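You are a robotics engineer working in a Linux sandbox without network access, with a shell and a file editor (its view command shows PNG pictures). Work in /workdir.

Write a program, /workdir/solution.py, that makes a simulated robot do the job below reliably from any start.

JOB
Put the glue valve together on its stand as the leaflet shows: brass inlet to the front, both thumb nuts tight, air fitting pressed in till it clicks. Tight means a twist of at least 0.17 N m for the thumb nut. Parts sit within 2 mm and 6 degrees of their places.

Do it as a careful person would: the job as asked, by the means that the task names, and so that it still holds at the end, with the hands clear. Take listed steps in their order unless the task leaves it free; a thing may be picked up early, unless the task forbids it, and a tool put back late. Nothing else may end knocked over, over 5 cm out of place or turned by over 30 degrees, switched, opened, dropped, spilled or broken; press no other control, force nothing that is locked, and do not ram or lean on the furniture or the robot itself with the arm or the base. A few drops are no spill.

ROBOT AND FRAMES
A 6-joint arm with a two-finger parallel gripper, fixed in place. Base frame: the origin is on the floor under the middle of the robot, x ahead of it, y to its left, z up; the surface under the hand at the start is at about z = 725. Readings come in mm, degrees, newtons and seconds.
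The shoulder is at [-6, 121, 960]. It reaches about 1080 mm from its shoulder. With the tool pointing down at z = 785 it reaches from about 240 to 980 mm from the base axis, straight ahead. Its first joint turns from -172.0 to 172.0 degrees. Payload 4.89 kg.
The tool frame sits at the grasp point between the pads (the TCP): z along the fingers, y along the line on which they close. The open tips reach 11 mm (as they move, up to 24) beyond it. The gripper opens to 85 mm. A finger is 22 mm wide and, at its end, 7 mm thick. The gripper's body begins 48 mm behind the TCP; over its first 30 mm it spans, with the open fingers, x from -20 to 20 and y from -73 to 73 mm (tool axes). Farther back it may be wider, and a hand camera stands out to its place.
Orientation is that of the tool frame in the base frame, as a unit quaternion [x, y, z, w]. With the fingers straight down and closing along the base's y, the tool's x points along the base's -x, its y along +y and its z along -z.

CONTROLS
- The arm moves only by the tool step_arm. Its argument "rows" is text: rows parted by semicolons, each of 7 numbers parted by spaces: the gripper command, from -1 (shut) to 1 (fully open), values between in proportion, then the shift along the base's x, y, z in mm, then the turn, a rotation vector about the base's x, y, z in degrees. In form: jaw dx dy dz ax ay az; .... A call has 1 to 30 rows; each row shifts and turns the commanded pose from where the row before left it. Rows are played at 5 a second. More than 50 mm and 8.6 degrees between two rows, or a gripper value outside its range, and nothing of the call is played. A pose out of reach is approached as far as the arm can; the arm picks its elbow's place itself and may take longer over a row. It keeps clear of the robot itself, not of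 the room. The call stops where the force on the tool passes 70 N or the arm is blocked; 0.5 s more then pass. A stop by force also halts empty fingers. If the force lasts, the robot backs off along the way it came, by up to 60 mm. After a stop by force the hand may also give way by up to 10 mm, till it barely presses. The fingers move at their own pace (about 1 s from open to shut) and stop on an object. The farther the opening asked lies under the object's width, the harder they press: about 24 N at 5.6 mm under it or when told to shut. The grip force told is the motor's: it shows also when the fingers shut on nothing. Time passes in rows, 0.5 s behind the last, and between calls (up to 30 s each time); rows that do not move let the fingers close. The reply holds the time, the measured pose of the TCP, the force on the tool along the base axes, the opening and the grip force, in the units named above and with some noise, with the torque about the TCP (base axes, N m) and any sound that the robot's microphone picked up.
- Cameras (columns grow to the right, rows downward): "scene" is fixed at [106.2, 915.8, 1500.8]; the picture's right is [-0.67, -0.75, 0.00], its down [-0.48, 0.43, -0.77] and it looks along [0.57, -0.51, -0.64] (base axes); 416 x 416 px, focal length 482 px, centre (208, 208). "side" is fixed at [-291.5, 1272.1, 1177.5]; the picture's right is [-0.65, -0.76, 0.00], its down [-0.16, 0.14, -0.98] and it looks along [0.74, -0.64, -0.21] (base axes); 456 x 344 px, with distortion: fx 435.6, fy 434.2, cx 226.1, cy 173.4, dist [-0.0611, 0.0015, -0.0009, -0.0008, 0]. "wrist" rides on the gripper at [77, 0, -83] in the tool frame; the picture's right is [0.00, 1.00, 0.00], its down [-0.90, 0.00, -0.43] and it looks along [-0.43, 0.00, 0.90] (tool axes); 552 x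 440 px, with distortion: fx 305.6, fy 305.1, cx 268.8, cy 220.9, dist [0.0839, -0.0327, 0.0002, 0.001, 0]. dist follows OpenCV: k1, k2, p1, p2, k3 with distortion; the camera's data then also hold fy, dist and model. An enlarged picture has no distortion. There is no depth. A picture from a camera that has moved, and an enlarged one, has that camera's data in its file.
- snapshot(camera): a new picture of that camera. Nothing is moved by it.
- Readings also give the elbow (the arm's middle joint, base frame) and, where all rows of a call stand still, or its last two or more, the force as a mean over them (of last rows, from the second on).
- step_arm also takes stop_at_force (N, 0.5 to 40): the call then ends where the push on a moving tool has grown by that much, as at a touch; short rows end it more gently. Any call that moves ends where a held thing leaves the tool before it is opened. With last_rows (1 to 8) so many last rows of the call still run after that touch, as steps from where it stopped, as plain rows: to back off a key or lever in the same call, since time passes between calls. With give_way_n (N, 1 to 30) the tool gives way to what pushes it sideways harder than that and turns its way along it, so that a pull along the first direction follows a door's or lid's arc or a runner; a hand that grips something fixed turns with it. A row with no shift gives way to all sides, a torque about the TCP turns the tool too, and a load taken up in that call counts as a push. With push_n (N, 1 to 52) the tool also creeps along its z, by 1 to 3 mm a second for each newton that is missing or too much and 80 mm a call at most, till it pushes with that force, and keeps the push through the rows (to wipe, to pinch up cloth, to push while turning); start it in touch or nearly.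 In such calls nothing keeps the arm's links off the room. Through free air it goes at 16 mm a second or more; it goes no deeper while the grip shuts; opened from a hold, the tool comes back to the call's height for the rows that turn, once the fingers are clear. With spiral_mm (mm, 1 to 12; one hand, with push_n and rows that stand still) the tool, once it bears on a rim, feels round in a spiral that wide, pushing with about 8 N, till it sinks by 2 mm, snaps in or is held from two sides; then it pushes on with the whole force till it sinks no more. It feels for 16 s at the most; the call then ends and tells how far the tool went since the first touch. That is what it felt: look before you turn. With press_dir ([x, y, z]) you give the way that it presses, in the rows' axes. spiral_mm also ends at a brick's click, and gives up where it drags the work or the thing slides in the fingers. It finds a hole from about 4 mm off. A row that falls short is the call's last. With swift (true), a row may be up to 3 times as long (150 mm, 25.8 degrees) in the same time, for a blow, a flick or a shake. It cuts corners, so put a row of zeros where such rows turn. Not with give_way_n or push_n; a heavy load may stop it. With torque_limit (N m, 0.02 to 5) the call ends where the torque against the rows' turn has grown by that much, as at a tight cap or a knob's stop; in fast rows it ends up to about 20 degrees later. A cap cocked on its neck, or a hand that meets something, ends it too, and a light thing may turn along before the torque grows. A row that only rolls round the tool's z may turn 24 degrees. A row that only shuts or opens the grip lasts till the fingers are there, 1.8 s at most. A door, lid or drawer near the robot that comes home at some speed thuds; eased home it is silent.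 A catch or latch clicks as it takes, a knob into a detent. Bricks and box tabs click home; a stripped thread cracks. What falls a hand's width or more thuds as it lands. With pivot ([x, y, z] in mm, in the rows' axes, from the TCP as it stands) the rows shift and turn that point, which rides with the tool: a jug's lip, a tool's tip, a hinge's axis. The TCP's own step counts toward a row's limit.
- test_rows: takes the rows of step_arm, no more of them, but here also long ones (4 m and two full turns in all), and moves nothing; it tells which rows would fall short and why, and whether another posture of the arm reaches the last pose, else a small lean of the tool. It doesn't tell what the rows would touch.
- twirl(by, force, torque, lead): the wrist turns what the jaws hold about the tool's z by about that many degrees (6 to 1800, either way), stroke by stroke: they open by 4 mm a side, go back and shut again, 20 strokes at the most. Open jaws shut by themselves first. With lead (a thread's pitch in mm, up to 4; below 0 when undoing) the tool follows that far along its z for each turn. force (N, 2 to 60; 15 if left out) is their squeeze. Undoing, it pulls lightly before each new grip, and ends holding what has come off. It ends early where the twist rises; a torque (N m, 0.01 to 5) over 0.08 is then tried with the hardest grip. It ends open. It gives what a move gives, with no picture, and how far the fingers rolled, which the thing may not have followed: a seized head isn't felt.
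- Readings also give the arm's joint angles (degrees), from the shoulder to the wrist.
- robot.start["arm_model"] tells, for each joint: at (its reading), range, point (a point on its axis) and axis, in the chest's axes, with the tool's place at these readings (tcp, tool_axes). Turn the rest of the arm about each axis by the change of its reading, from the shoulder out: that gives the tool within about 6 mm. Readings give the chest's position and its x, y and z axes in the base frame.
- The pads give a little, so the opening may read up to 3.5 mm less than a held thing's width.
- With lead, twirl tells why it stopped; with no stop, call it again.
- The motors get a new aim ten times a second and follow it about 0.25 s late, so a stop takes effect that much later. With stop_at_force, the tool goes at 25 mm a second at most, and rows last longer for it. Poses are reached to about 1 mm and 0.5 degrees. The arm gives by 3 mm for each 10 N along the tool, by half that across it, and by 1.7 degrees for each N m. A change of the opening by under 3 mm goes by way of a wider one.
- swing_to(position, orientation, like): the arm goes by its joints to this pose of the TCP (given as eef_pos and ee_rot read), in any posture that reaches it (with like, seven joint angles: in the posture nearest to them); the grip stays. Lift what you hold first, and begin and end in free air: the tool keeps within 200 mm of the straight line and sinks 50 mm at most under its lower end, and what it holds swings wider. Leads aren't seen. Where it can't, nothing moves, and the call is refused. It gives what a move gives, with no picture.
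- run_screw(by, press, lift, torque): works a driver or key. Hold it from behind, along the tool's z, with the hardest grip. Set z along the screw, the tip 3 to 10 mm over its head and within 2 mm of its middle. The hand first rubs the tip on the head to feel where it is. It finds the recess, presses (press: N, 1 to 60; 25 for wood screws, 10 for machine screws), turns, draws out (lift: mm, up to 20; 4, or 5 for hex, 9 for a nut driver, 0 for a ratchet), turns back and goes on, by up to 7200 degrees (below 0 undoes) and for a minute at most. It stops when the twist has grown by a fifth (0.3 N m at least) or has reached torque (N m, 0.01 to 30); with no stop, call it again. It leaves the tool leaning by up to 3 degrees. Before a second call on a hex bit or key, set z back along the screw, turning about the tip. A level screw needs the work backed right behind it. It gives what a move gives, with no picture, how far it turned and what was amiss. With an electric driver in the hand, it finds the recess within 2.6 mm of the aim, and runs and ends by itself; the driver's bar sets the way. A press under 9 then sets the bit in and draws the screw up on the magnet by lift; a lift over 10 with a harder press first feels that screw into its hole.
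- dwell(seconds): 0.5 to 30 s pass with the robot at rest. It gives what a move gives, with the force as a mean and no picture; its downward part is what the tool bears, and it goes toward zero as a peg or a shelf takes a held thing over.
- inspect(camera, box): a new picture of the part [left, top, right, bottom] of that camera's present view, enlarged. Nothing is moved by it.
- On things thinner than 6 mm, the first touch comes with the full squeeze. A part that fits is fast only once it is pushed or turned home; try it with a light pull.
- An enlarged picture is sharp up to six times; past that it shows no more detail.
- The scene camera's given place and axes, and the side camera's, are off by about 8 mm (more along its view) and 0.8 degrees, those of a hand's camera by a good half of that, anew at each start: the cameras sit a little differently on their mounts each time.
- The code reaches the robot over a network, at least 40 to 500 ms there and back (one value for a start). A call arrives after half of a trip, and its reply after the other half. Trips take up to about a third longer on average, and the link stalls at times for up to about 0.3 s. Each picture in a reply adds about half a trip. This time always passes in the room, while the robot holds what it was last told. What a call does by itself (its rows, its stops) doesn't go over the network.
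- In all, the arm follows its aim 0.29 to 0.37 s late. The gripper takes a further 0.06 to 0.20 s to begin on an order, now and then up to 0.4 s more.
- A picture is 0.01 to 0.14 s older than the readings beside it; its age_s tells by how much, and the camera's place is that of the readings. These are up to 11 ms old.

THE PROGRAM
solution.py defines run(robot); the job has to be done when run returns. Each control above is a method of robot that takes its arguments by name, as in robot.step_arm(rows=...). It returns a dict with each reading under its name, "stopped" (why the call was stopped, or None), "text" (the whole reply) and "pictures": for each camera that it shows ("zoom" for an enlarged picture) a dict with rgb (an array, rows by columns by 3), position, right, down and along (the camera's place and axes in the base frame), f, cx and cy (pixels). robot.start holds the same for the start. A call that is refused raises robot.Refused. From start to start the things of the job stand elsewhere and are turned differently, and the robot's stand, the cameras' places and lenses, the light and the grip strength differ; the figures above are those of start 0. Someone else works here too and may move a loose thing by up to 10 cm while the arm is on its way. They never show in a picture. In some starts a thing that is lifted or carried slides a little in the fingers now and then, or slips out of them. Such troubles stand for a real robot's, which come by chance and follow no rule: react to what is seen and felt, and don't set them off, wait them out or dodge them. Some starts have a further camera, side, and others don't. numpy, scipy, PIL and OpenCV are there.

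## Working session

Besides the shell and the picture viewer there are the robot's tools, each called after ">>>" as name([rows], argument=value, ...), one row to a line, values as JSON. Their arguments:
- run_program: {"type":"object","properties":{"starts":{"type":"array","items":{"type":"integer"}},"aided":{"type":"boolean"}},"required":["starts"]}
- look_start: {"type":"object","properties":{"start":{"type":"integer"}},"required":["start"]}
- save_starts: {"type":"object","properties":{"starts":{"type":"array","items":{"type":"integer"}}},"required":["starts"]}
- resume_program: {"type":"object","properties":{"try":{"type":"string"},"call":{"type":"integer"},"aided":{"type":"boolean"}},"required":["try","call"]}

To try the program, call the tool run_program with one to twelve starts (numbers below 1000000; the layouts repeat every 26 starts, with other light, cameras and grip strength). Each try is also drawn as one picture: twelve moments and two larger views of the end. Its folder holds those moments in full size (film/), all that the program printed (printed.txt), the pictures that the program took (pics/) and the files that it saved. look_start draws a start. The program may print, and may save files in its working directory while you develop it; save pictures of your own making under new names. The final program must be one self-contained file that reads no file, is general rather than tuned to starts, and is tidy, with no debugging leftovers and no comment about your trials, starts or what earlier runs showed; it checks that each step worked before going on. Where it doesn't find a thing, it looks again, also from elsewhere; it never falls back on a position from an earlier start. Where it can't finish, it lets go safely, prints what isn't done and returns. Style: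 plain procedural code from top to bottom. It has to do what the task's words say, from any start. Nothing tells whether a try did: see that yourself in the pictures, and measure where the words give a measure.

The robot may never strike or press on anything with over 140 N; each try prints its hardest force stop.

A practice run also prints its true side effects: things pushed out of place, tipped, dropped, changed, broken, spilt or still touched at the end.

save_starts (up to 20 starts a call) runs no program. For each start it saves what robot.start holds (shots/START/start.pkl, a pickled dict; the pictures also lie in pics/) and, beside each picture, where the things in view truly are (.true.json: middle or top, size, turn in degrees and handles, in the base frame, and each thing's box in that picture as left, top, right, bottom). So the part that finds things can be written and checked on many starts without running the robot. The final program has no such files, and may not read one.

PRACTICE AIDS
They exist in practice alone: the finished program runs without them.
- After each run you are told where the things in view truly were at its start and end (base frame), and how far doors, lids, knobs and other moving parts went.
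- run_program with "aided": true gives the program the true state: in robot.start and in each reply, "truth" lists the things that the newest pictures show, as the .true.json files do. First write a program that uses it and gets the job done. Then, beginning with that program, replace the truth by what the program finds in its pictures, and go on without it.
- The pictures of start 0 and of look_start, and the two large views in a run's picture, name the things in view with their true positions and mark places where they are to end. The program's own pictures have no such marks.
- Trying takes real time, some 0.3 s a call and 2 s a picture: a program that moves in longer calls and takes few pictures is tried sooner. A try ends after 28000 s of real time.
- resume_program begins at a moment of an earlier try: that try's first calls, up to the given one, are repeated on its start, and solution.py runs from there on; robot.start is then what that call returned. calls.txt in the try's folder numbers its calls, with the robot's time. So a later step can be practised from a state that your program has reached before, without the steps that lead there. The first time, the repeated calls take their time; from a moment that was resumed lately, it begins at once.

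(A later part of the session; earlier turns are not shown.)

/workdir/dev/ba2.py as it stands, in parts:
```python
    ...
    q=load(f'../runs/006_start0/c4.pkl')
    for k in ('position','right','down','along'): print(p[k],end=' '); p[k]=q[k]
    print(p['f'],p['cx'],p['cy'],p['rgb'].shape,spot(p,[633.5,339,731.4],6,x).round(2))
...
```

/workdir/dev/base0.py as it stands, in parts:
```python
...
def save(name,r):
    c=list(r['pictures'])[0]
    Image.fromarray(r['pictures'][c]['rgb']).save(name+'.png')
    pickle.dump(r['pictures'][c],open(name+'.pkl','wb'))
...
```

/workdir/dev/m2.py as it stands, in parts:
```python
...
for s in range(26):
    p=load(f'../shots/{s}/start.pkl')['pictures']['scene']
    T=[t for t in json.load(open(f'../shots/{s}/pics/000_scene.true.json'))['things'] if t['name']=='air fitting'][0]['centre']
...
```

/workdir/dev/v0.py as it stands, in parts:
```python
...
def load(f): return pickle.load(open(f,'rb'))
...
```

View /workdir/pics/a.png

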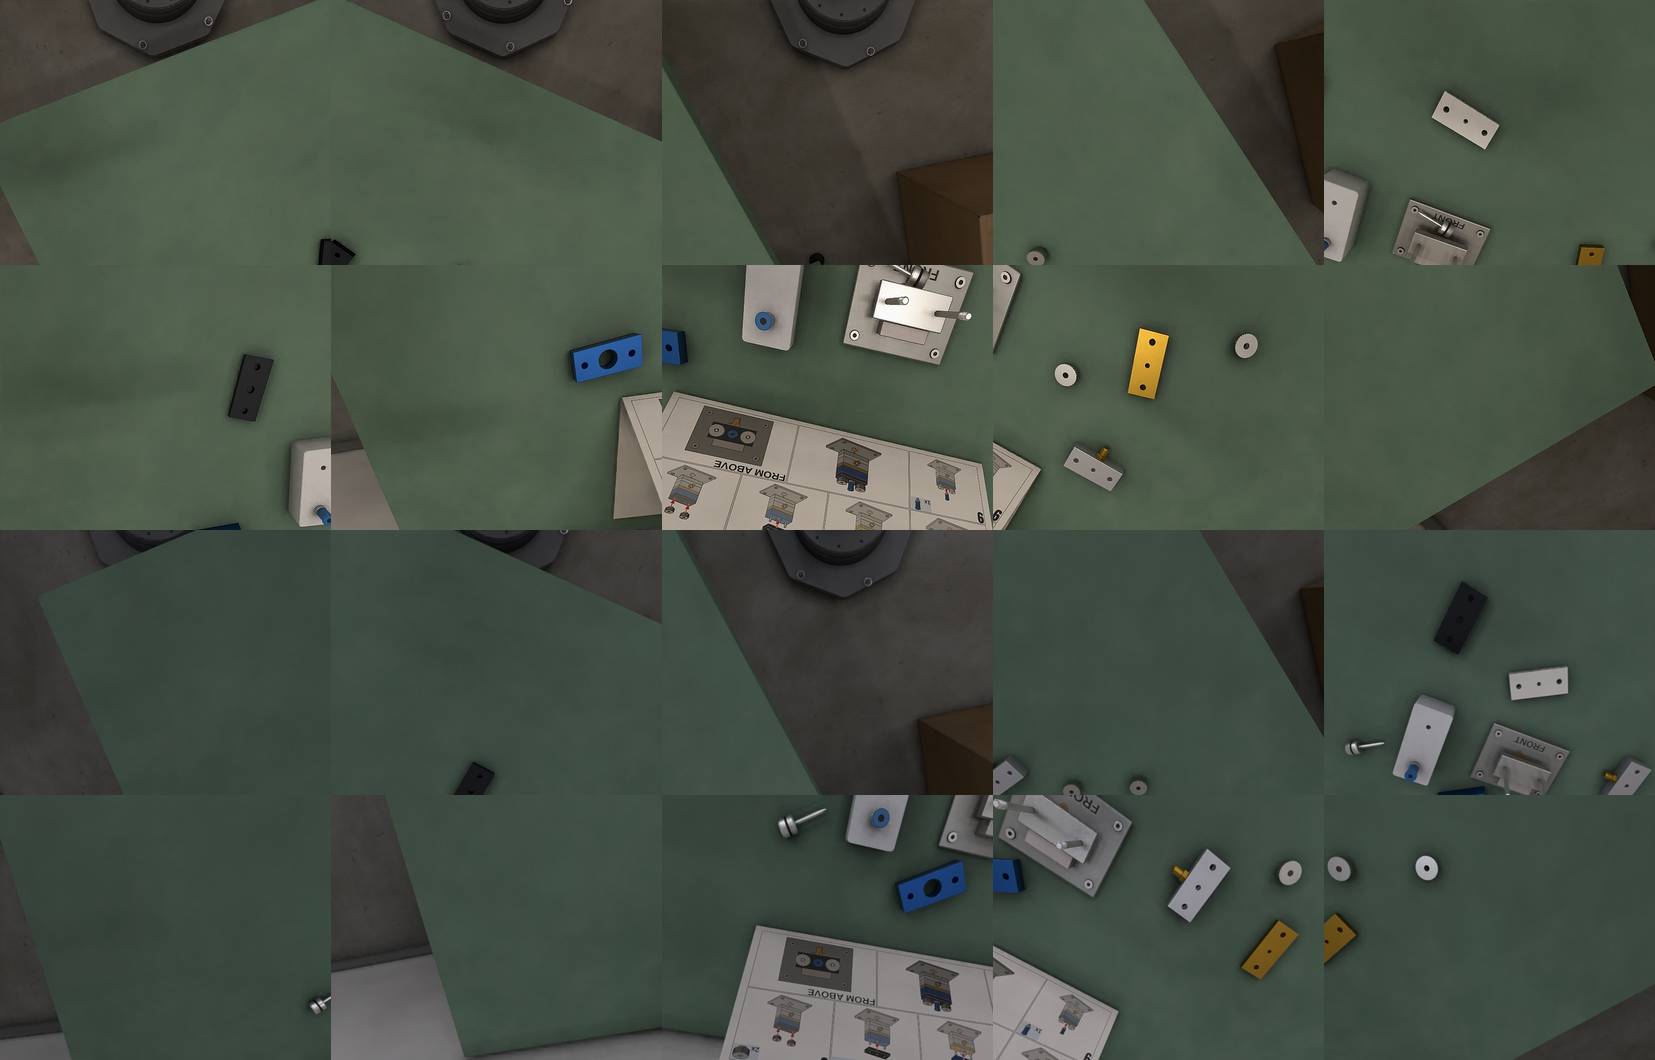

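```bash
mkdir -p /workdir/src; cd /workdir/src; cat > 1_shapes.py <<'E'
"""Put the glue valve together on its stand.

The hand camera surveys the bench and is calibrated on the stand. Each part is then
found by fitting its edges in pictures, gripped, measured again in the fingers, set in
its place by feel and checked. Lengths are in mm, angles in degrees, poses are 4 x 4.
"""
from itertools import product
from types import SimpleNamespace

import cv2
import numpy as np
from numpy.linalg import inv, norm
from scipy.optimize import least_squares
from scipy.spatial.transform import Rotation


class Setback(Exception):
    """A step did not work."""


arm = SimpleNamespace()     # the robot, its last readings and what it holds
camera = SimpleNamespace()  # the hand camera's lens, mount and colours
bench = SimpleNamespace()   # the bench's height and where the things on it were last seen


# ---------------------------------------------------------------- poses

def frame(at=(0, 0, 0), yaw=0, pitch=0, roll=0):
    pose = np.eye(4)
    pose[:3, 3] = at
    if yaw or pitch or roll:
        pose[:3, :3] = Rotation.from_euler('ZYX', [yaw, pitch, roll], degrees=True).as_matrix()
    return pose


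def nudge(six):
    """The pose given by a shift and a rotation vector."""
    pose = frame(six[:3])
    pose[:3, :3] = Rotation.from_rotvec(six[3:], degrees=True).as_matrix()
    return pose


def raised(pose, height):
    return frame((0, 0, height)) @ pose


def apply(pose, points):
    return np.asarray(points, float) @ pose[:3, :3].T + pose[:3, 3]


def unit(vectors):
    return vectors / np.maximum(norm(vectors, axis=-1, keepdims=True), 1e-9)


def wrap(angle):
    return (angle + 180) % 360 - 180


def heading(vector):
    return np.degrees(np.arctan2(vector[1], vector[0]))


def lean(vector):
    """The angle between a unit vector and straight up."""
    return np.degrees(np.arccos(np.clip(vector[2], -1, 1)))


def turn_between(first, second):
    return Rotation.from_matrix(second[:3, :3] @ first[:3, :3].T).as_rotvec(degrees=True)


# ---------------------------------------------------------------- shapes

def box(x, y, z, colour=None, within=np.eye(4)):
    spans = np.array([x, y, z], float)
    return SimpleNamespace(round=False, pose=within @ frame(spans.mean(1)),
                           half=abs(spans[:, 1] - spans[:, 0]) / 2, colour=colour)


def cylinder(radius, z, colour=None, within=np.eye(4)):
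    solid = box((-radius, radius), (-radius, radius), z, colour, within)
    solid.round = True
    return solid


def line(start, end, spacing):
    """Points along an edge, each with the edge's direction."""
    count = int(norm(end - start) / spacing) + 1
    points = start + (np.arange(count)[:, None] + .5) / count * (end - start)
    return np.stack([points, np.tile(unit(end - start), (count, 1))], 1)


def circle(centre, radius, spacing):
    angles = np.linspace(0, 2 * np.pi, max(16, int(2 * np.pi * radius / spacing)), endpoint=False)
    out = np.c_[np.cos(angles), np.sin(angles), 0 * angles]
    return np.stack([centre + radius * out, np.cross([0, 0, 1], out)], 1)


def moved_edges(pose, edges):
    return edges @ pose[:3, :3].T + [pose[:3, 3], (0, 0, 0)]


def solid_edges(solid, spacing):
    if solid.round:
        edges = [circle((0, 0, end * solid.half[2]), solid.half[0], spacing) for end in (-1, 1)]
    else:
        corners = np.array(list(product((-1, 1), repeat=3)))
        edges = [line(a * solid.half, b * solid.half, spacing)
                 for a in corners for b in corners if (a != b).sum() == 1 and b.sum() > a.sum()]
    return moved_edges(solid.pose, np.concatenate(edges))


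def shape(solids, rings, spacing, repeats=360):
    """Solids, rings (x, y, z, radius) on their faces, and the turn after which it looks alike."""
    edges = [solid_edges(solid, spacing) for solid in solids]
    edges += [circle(ring[:3], ring[3], spacing) for ring in rings]
    edges = np.concatenate(edges)
    middle = (edges[:, 0].min(0) + edges[:, 0].max(0)) / 2
    return SimpleNamespace(solids=solids, edges=edges, spacing=spacing, repeats=repeats,
                           middle=middle, radius=norm(edges[:, 0] - middle, axis=1).max())


def plate(height, colour, bore, inlet=()):
    holes = [(0, y, z, radius) for z in (0, height)
             for y, radius in ((-ROD_Y, 3.6), (0, bore), (ROD_Y, 3.6))]
    return shape([box((-17, 17), (-37, 37), (0, height), colour), *inlet], holes, 2.5,
                 360 if inlet else 180)


def distance(solids, pose, points):
    """How far each point lies outside the solids (below 0: inside)."""
    nearest = np.full(np.shape(points)[:-1], np.inf)
    for solid in solids:
        x, y, z = np.moveaxis(abs(apply(inv(pose @ solid.pose), points)), -1, 0)
        if solid.round:
            over = np.array([np.hypot(x, y) - solid.half[0], z - solid.half[2]])
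        else:
            over = np.array([x - solid.half[0], y - solid.half[1], z - solid.half[2]])
        outside = np.sqrt((np.maximum(over, 0) ** 2).sum(0))
        nearest = np.minimum(nearest, outside + np.minimum(over.max(0), 0))
    return nearest


# A part's origin is under its middle as it sits in the valve. The stand's is on the bench,
# midway between its rods. The front is toward -x.
ROD_Y, ROD_TOP = 26, 116
SEAT, CHAMBER, GLAND, NEEDLE, CYLINDER, COVER, FITTING = (
    'seat plate', 'glue chamber', 'gland plate', 'piston needle', 'air cylinder',
    'cylinder cover', 'air fitting')
NUTS = ('first thumb nut', 'second thumb nut')
PLATES = (SEAT, CHAMBER, GLAND, CYLINDER, COVER)
STAND, HOLDER, LEAFLET = 'stand', 'holder', 'leaflet'
INLET = frame((-17, 0, 10), pitch=-90)
NUT = shape([cylinder(12.4, (4, 16), 'grey'), cylinder(7, (0, 4))], [(0, 0, 16, 3.2), (0, 0, 0, 3.2)],
            1.5, 0)
SHAPES = {
    SEAT: plate(10, 'grey', 2.6),
    CHAMBER: plate(20, 'grey', 2.9, [cylinder(6.5, (0, 6), None, INLET),
                                     cylinder(4.5, (6, 18), 'brass', INLET)]),
    GLAND: plate(10, 'brass', 2.6),
    NEEDLE: shape([cylinder(9.5, (36, 50.6)), cylinder(2, (5, 35)), cylinder(.8, (0, 5)),
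                   cylinder(7.8, (35, 53))], [(0, 0, 42.8, 9.55), (0, 0, 45.2, 9.55)], 1.2, 0),
    CYLINDER: plate(22, 'blue', 10.1),
    COVER: plate(10, 'black', 4.3),
    NUTS[0]: NUT,
    NUTS[1]: NUT,
    FITTING: shape([cylinder(7, (14, 33), 'blue'), cylinder(8, (33, 36)), cylinder(7.5, (9, 14)),
                    cylinder(4, (0, 9))], [(0, 0, 36, 3.1)], 1.2, 0),
    STAND: shape([box((-44, 49), (-59, 59), (0, 6), 'grey'), box((-17, 17), (-37, 37), (20, 32)),
                  box((17, 31), (-25, 25), (6, 32)),
                  *[cylinder(3, (32, ROD_TOP - 2), None, frame((0, y, 0))) for y in (-ROD_Y, ROD_Y)],
                  *[cylinder(5, (6, 8.3), None, frame((x, y, 0))) for x in (-33, 38) for y in (-48, 48)]],
                 [(x, y, 8.3, 2) for x in (-33, 38) for y in (-48, 48)], 4),
    HOLDER: shape([box((-55, 55), (-25, 25), (0, 40), 'grey')], [(-30, 0, 40, 2.8)], 4),
    LEAFLET: shape([box((0, 305), (-215, 215), (-170, 4), None, frame(pitch=-62))], [], 50),
}
# The order of work, and each part's place on the stand.
PLACES = {SEAT: (0, 0, 32), CHAMBER: (0, 0, 42), GLAND: (0, 0, 62), NEEDLE: (0, 0, 37),
          CYLINDER: (0, 0, 72), COVER: (0, 0, 94), NUTS[0]: (0, ROD_Y, 104),
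          NUTS[1]: (0, -ROD_Y, 104), FITTING: (0, 0, 95)}
IN_HOLDER = frame((30, 0, 31))
E
cat > 2_vision.py <<'E'


# ---------------------------------------------------------------- pictures

def told_camera_pose(data):
    pose = frame(data['position'])
    axes = np.array([data['right'], data['down'], data['along']]).T
    pose[:3, :3] = Rotation.from_matrix(axes).as_matrix()
    return pose


def as_picture(data):
    told = told_camera_pose(data)
    pose = told @ camera.correction
    return SimpleNamespace(rgb=cv2.GaussianBlur(np.asarray(data['rgb'], np.float32), (0, 0), .7),
                           told=told, pose=pose, eye=pose[:3, 3], f=data['f'],
                           centre=np.array([data['cx'], data['cy']]) - .5, blinds=[])


def project(picture, points):
    local = apply(inv(picture.pose), points)
    return local[..., :2] / np.maximum(local[..., 2:], 1) * picture.f + picture.centre


def cast(picture, points, height):
    """Where the camera's rays through the points meet a level plane."""
    rays = points - picture.eye
    return picture.eye + rays * (height - picture.eye[2]) / np.minimum(rays[..., 2:], -1e-3)


def unproject(picture, pixels, height):
    flat = (np.asarray(pixels, float) - picture.centre) / picture.f
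    return cast(picture, apply(picture.pose, np.insert(flat, 2, 1, axis=-1)), height)


def inside(picture, pixels, border=2):
    return ((pixels > border) & (pixels < np.array(picture.rgb.shape[1::-1]) - 1 - border)).all(-1)


def sample(image, pixels):
    return cv2.remap(image, pixels.astype(np.float32), None, cv2.INTER_LINEAR,
                     borderMode=cv2.BORDER_REPLICATE)


def tints(rgb):
    """Greenness, blueness and brightness, on a logarithmic scale."""
    red, green, blue = np.moveaxis(np.log(rgb + 8), -1, 0)
    return np.array([green - (red + blue) / 2, blue - red, green])


def learn_bench_colour(pictures):
    found = np.concatenate([tints(picture.rgb[::4, ::4]).reshape(3, -1) for picture in pictures], 1)
    camera.bench_tints = np.median(found[:, found[0] >= np.percentile(found[0], 50)], axis=1)


def colours(rgb):
    green, blue, light = tints(rgb)
    blue, light = blue - camera.bench_tints[1], light - camera.bench_tints[2]
    plain = abs(blue) < .45
    on_bench = plain & (green > .55 * camera.bench_tints[0])
    return {'bench': on_bench, 'blue': blue >= .45, 'brass': blue <= -.45,
            'black': plain & ~on_bench & (light < -.35), 'grey': plain & ~on_bench & (light > -.45)}


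def edge_field(image):
    """For each pixel the doubled angle of its edge, as a vector of length 0 (flat) to 1."""
    dx, dy = (cv2.Sobel(image, cv2.CV_32F, i, 1 - i, scale=1 / 8) for i in (1, 0))
    xx, yy, xy = (dx * dx).sum(2), (dy * dy).sum(2), (dx * dy).sum(2)
    return np.dstack([yy - xx, -2 * xy]) / (xx + yy + 12)[..., None]


def doubled(directions):
    x, y = unit(directions).T
    return np.c_[x * x - y * y, 2 * x * y]


# ---------------------------------------------------------------- fitting shapes to pictures

def hidden(solids, pose, points, eye, steps=np.geomspace(.5, 80, 12)):
    rays = points[:, None] + unit(eye - points)[:, None] * steps[:, None]
    return distance(solids, pose, rays).min(1) < -.03


def visible_edges(picture, form, pose):
    """The edges and outlines of a shape that the camera sees, in the base frame."""
    edges = [form.edges]
    for solid in form.solids:
        eye = apply(inv(pose @ solid.pose), picture.eye)
        radius, length = solid.half[0], solid.half * (0, 0, 1)
        if solid.round and norm(eye[:2]) > radius + .15 * abs(eye[2]):
            for side in (-1, 1):
                angle = np.arctan2(eye[1], eye[0]) + side * np.arccos(radius / norm(eye[:2]))
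                rim = radius * np.array([np.cos(angle), np.sin(angle), 0])
                edges.append(moved_edges(solid.pose, line(rim - length, rim + length, form.spacing)))
    edges = moved_edges(pose, np.concatenate(edges))
    edges = edges[~hidden(form.solids, pose, edges[:, 0], picture.eye)]
    for solids, place in picture.blinds:
        edges = edges[~hidden(solids, place, edges[:, 0], picture.eye, np.arange(1, 120, 4.))]
    return edges


def search(picture, form, poses, reach, cell):
    """Slide each pose about level by up to reach; return the score and pose that match best."""
    seen = [visible_edges(picture, form, pose) for pose in poses]
    if min(map(len, seen)) < 10:
        return 0, poses[0]
    height = np.median(seen[0][:, 0, 2])
    flat = [cast(picture, edges[:, 0], height)[:, :2] for edges in seen]
    low, high = np.concatenate(flat).min(0), np.concatenate(flat).max(0)
    slack = int(reach / cell) + 1
    columns, rows = np.minimum((high - low) / cell + 2, 600).astype(int)
    x, y = np.meshgrid(np.arange(-slack, columns + slack), np.arange(-slack, rows + slack))
    plan = np.dstack([low[0] + x * cell, low[1] + y * cell, np.full(x.shape, height)])
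    blur = .5 * cell * picture.f / norm(picture.eye - poses[0][:3, 3])
    field = edge_field(sample(cv2.GaussianBlur(picture.rgb, (0, 0), blur), project(picture, plan)))
    best = 0, poses[0]
    for pose, edges, points in zip(poses, seen, flat):
        ahead = cast(picture, edges[:, 0] + .1 * edges[:, 1], height)[:, :2]
        column, row = np.minimum(np.rint((points - low) / cell), (columns - 1, rows - 1)).astype(int).T
        template = np.zeros((rows, columns, 2), np.float32)
        np.add.at(template, (row, column), doubled(ahead - points) / len(points))
        _, score, _, at = cv2.minMaxLoc(cv2.matchTemplate(field, template, cv2.TM_CCORR))
        if score > best[0]:
            best = score, frame((*(np.array(at) - slack) * cell, 0)) @ pose
    return best


def match_edges(picture, edges, reach):
    """Look across each edge for the picture's own; return pixels, normals (mm/px) and weights."""
    pixels = project(picture, edges[:, 0])
    along = unit(project(picture, edges[:, 0] + .1 * edges[:, 1]) - pixels)
    across = along[:, ::-1] * (-1, 1)
    scale = picture.f / norm(edges[:, 0].mean(0) - picture.eye)
    span = max(reach * scale, 1.5)
    offsets = np.arange(-int(2 * span) - 3, int(2 * span) + 4) / 2
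    track = pixels[:, None] + offsets[:, None] * across[:, None]
    profile = sum(sample(picture.rgb, track + k * along[:, None]) for k in (-1.2, 0, 1.2)) / 3
    slope = norm(profile[:, 4:] - profile[:, :-4], axis=2) / 2
    before, here, after, offsets = slope[:, :-2], slope[:, 1:-1], slope[:, 2:], offsets[3:-3]
    merit = np.sqrt(here) * ((here >= before) & (here > after)) * np.exp(-(offsets / span) ** 2)
    pick = np.arange(len(edges)), merit.argmax(1)
    bend = np.maximum(2 * here - before - after, 1e-6)[pick]
    offset = offsets[pick[1]] + np.clip((after - before)[pick] / bend, -1, 1) / 4
    weight = (merit[pick] > 0) * inside(picture, pixels) * here[pick] ** 2 / (here[pick] ** 2 + 16)
    return pixels + offset[:, None] * across, across / scale, weight


def agreement(picture, form, pose):
    """The share of a shape's edges that the picture shows."""
    edges = visible_edges(picture, form, pose)
    if len(edges) < 10:
        return 0
    pixels = project(picture, edges[:, 0])
    along = project(picture, edges[:, 0] + .1 * edges[:, 1]) - pixels
    found = sample(edge_field(picture.rgb), pixels[None])[0]
    return ((found * doubled(along)).sum(1) * inside(picture, pixels)).mean()


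def refine(pictures, form, pose, freedom, axes=np.eye(4), reaches=(2.5, 2, 1.5, 1, .7, .5)):
    """Pull a pose onto the pictures' edges. freedom: its likely error along and about the axes."""
    pivot = axes.copy()
    pivot[:3, 3] = apply(pose, form.middle)
    local = inv(pivot) @ pose
    change = np.zeros(6)
    for reach in reaches:
        pose = pivot @ nudge(change) @ local
        tries = [pivot @ nudge(change + step) @ local @ inv(pose) for step in .01 * np.eye(6)]
        matches = []
        for picture in pictures:
            edges = visible_edges(picture, form, pose)
            if len(edges) >= 10:
                pixels, across, weight = match_edges(picture, edges, reach)
                misses = [((project(picture, apply(trial, edges[:, 0])) - pixels) * across).sum(1)
                          for trial in (np.eye(4), *tries)]
                matches.append(np.array([weight, *misses]))
        if not matches:
            return 0, pose
        weight, miss, *nudged = np.concatenate(matches, 1)
        slopes = (np.array(nudged) - miss) / .01
        stiffness = (.5 * reach / np.array(freedom)) ** 2
        step = np.zeros(6)
        for _ in range(5):
            pull = slopes * weight / (1 + ((miss + step @ slopes) / (.3 * reach)) ** 2)
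            step = -np.linalg.solve(pull @ slopes.T + np.diag(stiffness), pull @ miss + stiffness * change)
        change += step
    pose = pivot @ nudge(change) @ local
    return np.mean([agreement(picture, form, pose) for picture in pictures]), pose


def right_colour(picture, form, pose):
    spread = np.array(list(product((-.65, -.3, .3, .65), repeat=3)))
    for solid in form.solids:
        if solid.colour:
            points = apply(pose @ solid.pose, spread * solid.half)
            if colours(sample(picture.rgb, project(picture, points)[None]))[solid.colour].mean() < .35:
                return False
    return True


def resting_poses(name, spot):
    """The ways in which a thing may lie with its middle over a spot, each with all its turns."""
    form = SHAPES[name]
    ways = []
    for pitch in (90, 180) if name == NEEDLE else (0,):
        tipped = frame(pitch=pitch) @ frame(-form.middle)
        height = bench.z - apply(tipped, form.edges[:, 0])[:, 2].min()
        yaws = range(0, max(form.repeats, 1) if pitch % 180 == 0 else 360, 4 if name == STAND else 6)
        ways.append([frame((*spot[:2], height), yaw) @ tipped for yaw in yaws])
    return ways


ON_BENCH = (9, 9, 1, .3, .3, 9)
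LEAST_AREA = {SEAT: 1700, CHAMBER: 1700, GLAND: 1700, CYLINDER: 1500, COVER: 1500, NUTS[0]: 300,
              NUTS[1]: 300, NEEDLE: 100, FITTING: 120, STAND: 7000, HOLDER: 4000}


def sightings(picture, names):
    """Try the named things on each patch that stands out from the bench."""
    masks = colours(picture.rgb)
    patches = cv2.morphologyEx((~masks['bench']).astype(np.uint8), cv2.MORPH_CLOSE, np.ones((5, 5)))
    count, labels, stats, _ = cv2.connectedComponentsWithStats(patches)
    found = []
    for label in range(1, count):
        left, top, width, height, _ = stats[label]
        corners = unproject(picture, list(product((left, left + width), (top, top + height))), bench.z + 10)
        spot, extent = corners.mean(0), norm(corners[3] - corners[0]) / 2
        pixel_area = norm(np.cross(corners[3] - corners[0], corners[2] - corners[1])) / 2 / width / height
        if stats[label, 4] * pixel_area > 32000 or extent > 220:
            continue
        for name in names:
            form = SHAPES[name]
            area = masks[form.solids[0].colour or 'grey'][labels == label].sum() * pixel_area
            if area < LEAST_AREA[name]:
                continue
            for poses in resting_poses(name, spot):
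                cell = np.clip(form.radius / 30, .8, 2)
                score, pose = search(picture, form, poses, max(extent - form.radius / 2, 22), cell)
                if score > .25:
                    score, pose = refine([picture], form, pose, ON_BENCH, reaches=(2.5, 1.5, 1))
                    if right_colour(picture, form, pose):
                        found.append((score, name, pose))
    return found
E
cd ../dev; cat > lib.py <<'E'
import glob,pickle,json,time,sys
from PIL import Image
for f in sorted(glob.glob('/workdir/src/[0-9]*.py')): exec(compile(open(f).read(),f,'exec'))
camera.correction=np.eye(4); bench.z=725.
def overlay(pic,items,crop=None,size=400):
    im=np.clip(pic.rgb*1.3,0,255).astype(np.uint8)
    if crop is None: c=np.array(im.shape[1::-1])/2;h=im.shape[1]/2
    else:
        c=project(pic,crop[0]); h=crop[1]*pic.f/norm(pic.eye-crop[0])
    k=size/2/h
    M=np.array([[k,0,size/2-k*c[0]],[0,k,size/2-k*c[1]]])
    im=cv2.warpAffine(im,M,(size,size),flags=cv2.INTER_CUBIC)
    for j,(name,pose,txt) in enumerate(items):
        for u in project(pic,visible_edges(pic,SHAPES[name],pose)[:,0]):
            v=M@[*u,1]; cv2.circle(im,(int(v[0]*16),int(v[1]*16)),10,(255,0,0),-1,cv2.LINE_AA,4)
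        cv2.putText(im,txt,(2,12+14*j),0,.42,(255,255,0))
    return im
def sheet(ims,cols,name='/workdir/pics/a.png'):
    ims=list(ims)
    while len(ims)%cols: ims.append(ims[0]*0)
    Image.fromarray(np.vstack([np.hstack(ims[i:i+cols]) for i in range(0,len(ims),cols)])).save(name)
def loadpic(f):
    if f.endswith('pkl'):
        d=pickle.load(open(f,'rb')); d=d['pictures']['zoom'] if 'pictures' in d else d
    else:
        d=json.load(open(f[:-4]+'.json')); d['rgb']=np.array(Image.open(f).convert('RGB'))
    return as_picture(d)
E
cat > t1.py <<'E'
from lib import *
ims=[]
for d in sorted(glob.glob('../runs/007_start*')):
    pics=[loadpic(f'{d}/s{k}.pkl') for k in range(10)]
    T=json.load(open(d+'/truth.json'))
    fit=np.array([t for t in T if t['name']=='air fitting'][0]['centre'])
    T+=[dict(name='stand',centre=fit+[-40,140,0]),dict(name='holder',centre=fit+[-30,0,0])]
    learn_bench_colour(pics); t0=time.time()
    names=[*PLATES,NEEDLE,NUTS[0],STAND,HOLDER]
    S=[(*s,p) for p in pics for s in sightings(p,names)]
    out=f'{d[-7:]} {time.time()-t0:.0f}s '
    for n in names:
        good=[];bad=[]
        for s,m,pose,p in S:
            if m==n:
                c=apply(pose,SHAPES[n].middle)
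                ok=any(t['name'] in n and norm(c[:2]-t['centre'][:2])<12 for t in T)
                (good if ok else bad).append((s,pose,p))
        g=max(good,key=lambda a:a[0],default=None)
        out+=f'| {n[:7]} {g[0] if g else 0:.2f}/{max([b[0] for b in bad],default=0):.2f} '
        if g and n==NEEDLE: ims.append(overlay(g[2],[(n,g[1],d[-7:])],(apply(g[1],SHAPES[n].middle),40),270))
    print(out)
sheet(ims,6)
E
python3 t1.py
```

```text
_start0 10s | seat pl 0.92/0.82 | glue ch 0.74/0.00 | gland p 0.92/0.00 | air cyl 0.92/0.00 | cylinde 0.74/0.00 | piston  0.48/0.35 | first t 0.96/0.64 | stand 0.76/0.00 | holder 0.85/0.37 
start10 17s | seat pl 0.81/0.59 | glue ch 0.76/0.00 | gland p 0.84/0.00 | air cyl 0.88/0.00 | cylinde 0.64/0.26 | piston  0.36/0.41 | first t 0.91/0.60 | stand 0.56/0.06 | holder 0.64/0.47 
start12 16s | seat pl 0.95/0.93 | glue ch 0.48/0.00 | gland p 0.92/0.00 | air cyl 0.86/0.00 | cylinde 0.74/0.19 | piston  0.45/0.53 | first t 0.91/0.50 | stand 0.64/0.00 | holder 0.89/0.12 
start17 14s | seat pl 0.91/0.86 | glue ch 0.65/0.00 | gland p 0.88/0.00 | air cyl 0.85/0.00 | cylinde 0.68/0.06 | piston  0.71/0.39 | first t 0.82/0.49 | stand 0.77/0.00 | holder 0.72/0.40 
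start19 11s | seat pl 0.89/0.75 | glue ch 0.74/0.00 | gland p 0.91/0.00 | air cyl 0.94/0.00 | cylinde 0.81/0.00 | piston  0.49/0.38 | first t 0.98/0.52 | stand 0.55/0.00 | holder 0.89/0.37 
_start2 9s | seat pl 0.89/0.88 | glue ch 0.59/0.00 | gland p 0.90/0.00 | air cyl 0.92/0.00 | cylinde 0.77/0.00 | piston  0.43/0.32 | first t 0.92/0.63 | stand 0.74/0.00 | holder 0.86/0.35 
start22 16s | seat pl 0.95/0.63 | glue ch 0.75/0.00 | gland p 0.95/0.13 | air cyl 0.89/0.00 | cylinde 0.84/0.28 | piston  0.00/0.49 | first t 0.86/0.52 | stand 0.74/0.02 | holder 0.58/0.48 
_start3 7s | seat pl 0.96/0.83 | glue ch 0.78/0.00 | gland p 0.90/0.00 | air cyl 0.87/0.00 | cylinde 0.88/0.00 | piston  0.39/0.33 | first t 0.86/0.58 | stand 0.55/0.00 | holder 0.84/0.38 
_start4 13s | seat pl 0.96/0.85 | glue ch 0.81/0.00 | gland p 0.89/0.00 | air cyl 0.88/0.00 | cylinde 0.85/0.03 | piston  0.49/0.35 | first t 0.89/0.48 | stand 0.85/0.12 | holder 0.70/0.53 
_start6 11s | seat pl 0.96/0.73 | glue ch 0.81/0.00 | gland p 0.93/0.00 | air cyl 0.86/0.00 | cylinde 0.86/0.00 | piston  0.46/0.41 | first t 0.91/0.64 | stand 0.78/0.00 | holder 0.85/0.42 
_start7 9s | seat pl 0.95/0.84 | glue ch 0.75/0.00 | gland p 0.91/0.00 | air cyl 0.94/0.00 | cylinde 0.85/0.00 | piston  0.44/0.36 | first t 0.89/0.55 | stand 0.72/0.16 | holder 0.81/0.42 
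_start8 11s | seat pl 0.93/0.77 | glue ch 0.00/0.00 | gland p 0.94/0.00 | air cyl 0.92/0.00 | cylinde 0.70/0.17 | piston  0.48/0.37 | first t 0.90/0.56 | stand 0.73/0.00 | holder 0.89/0.46 
```

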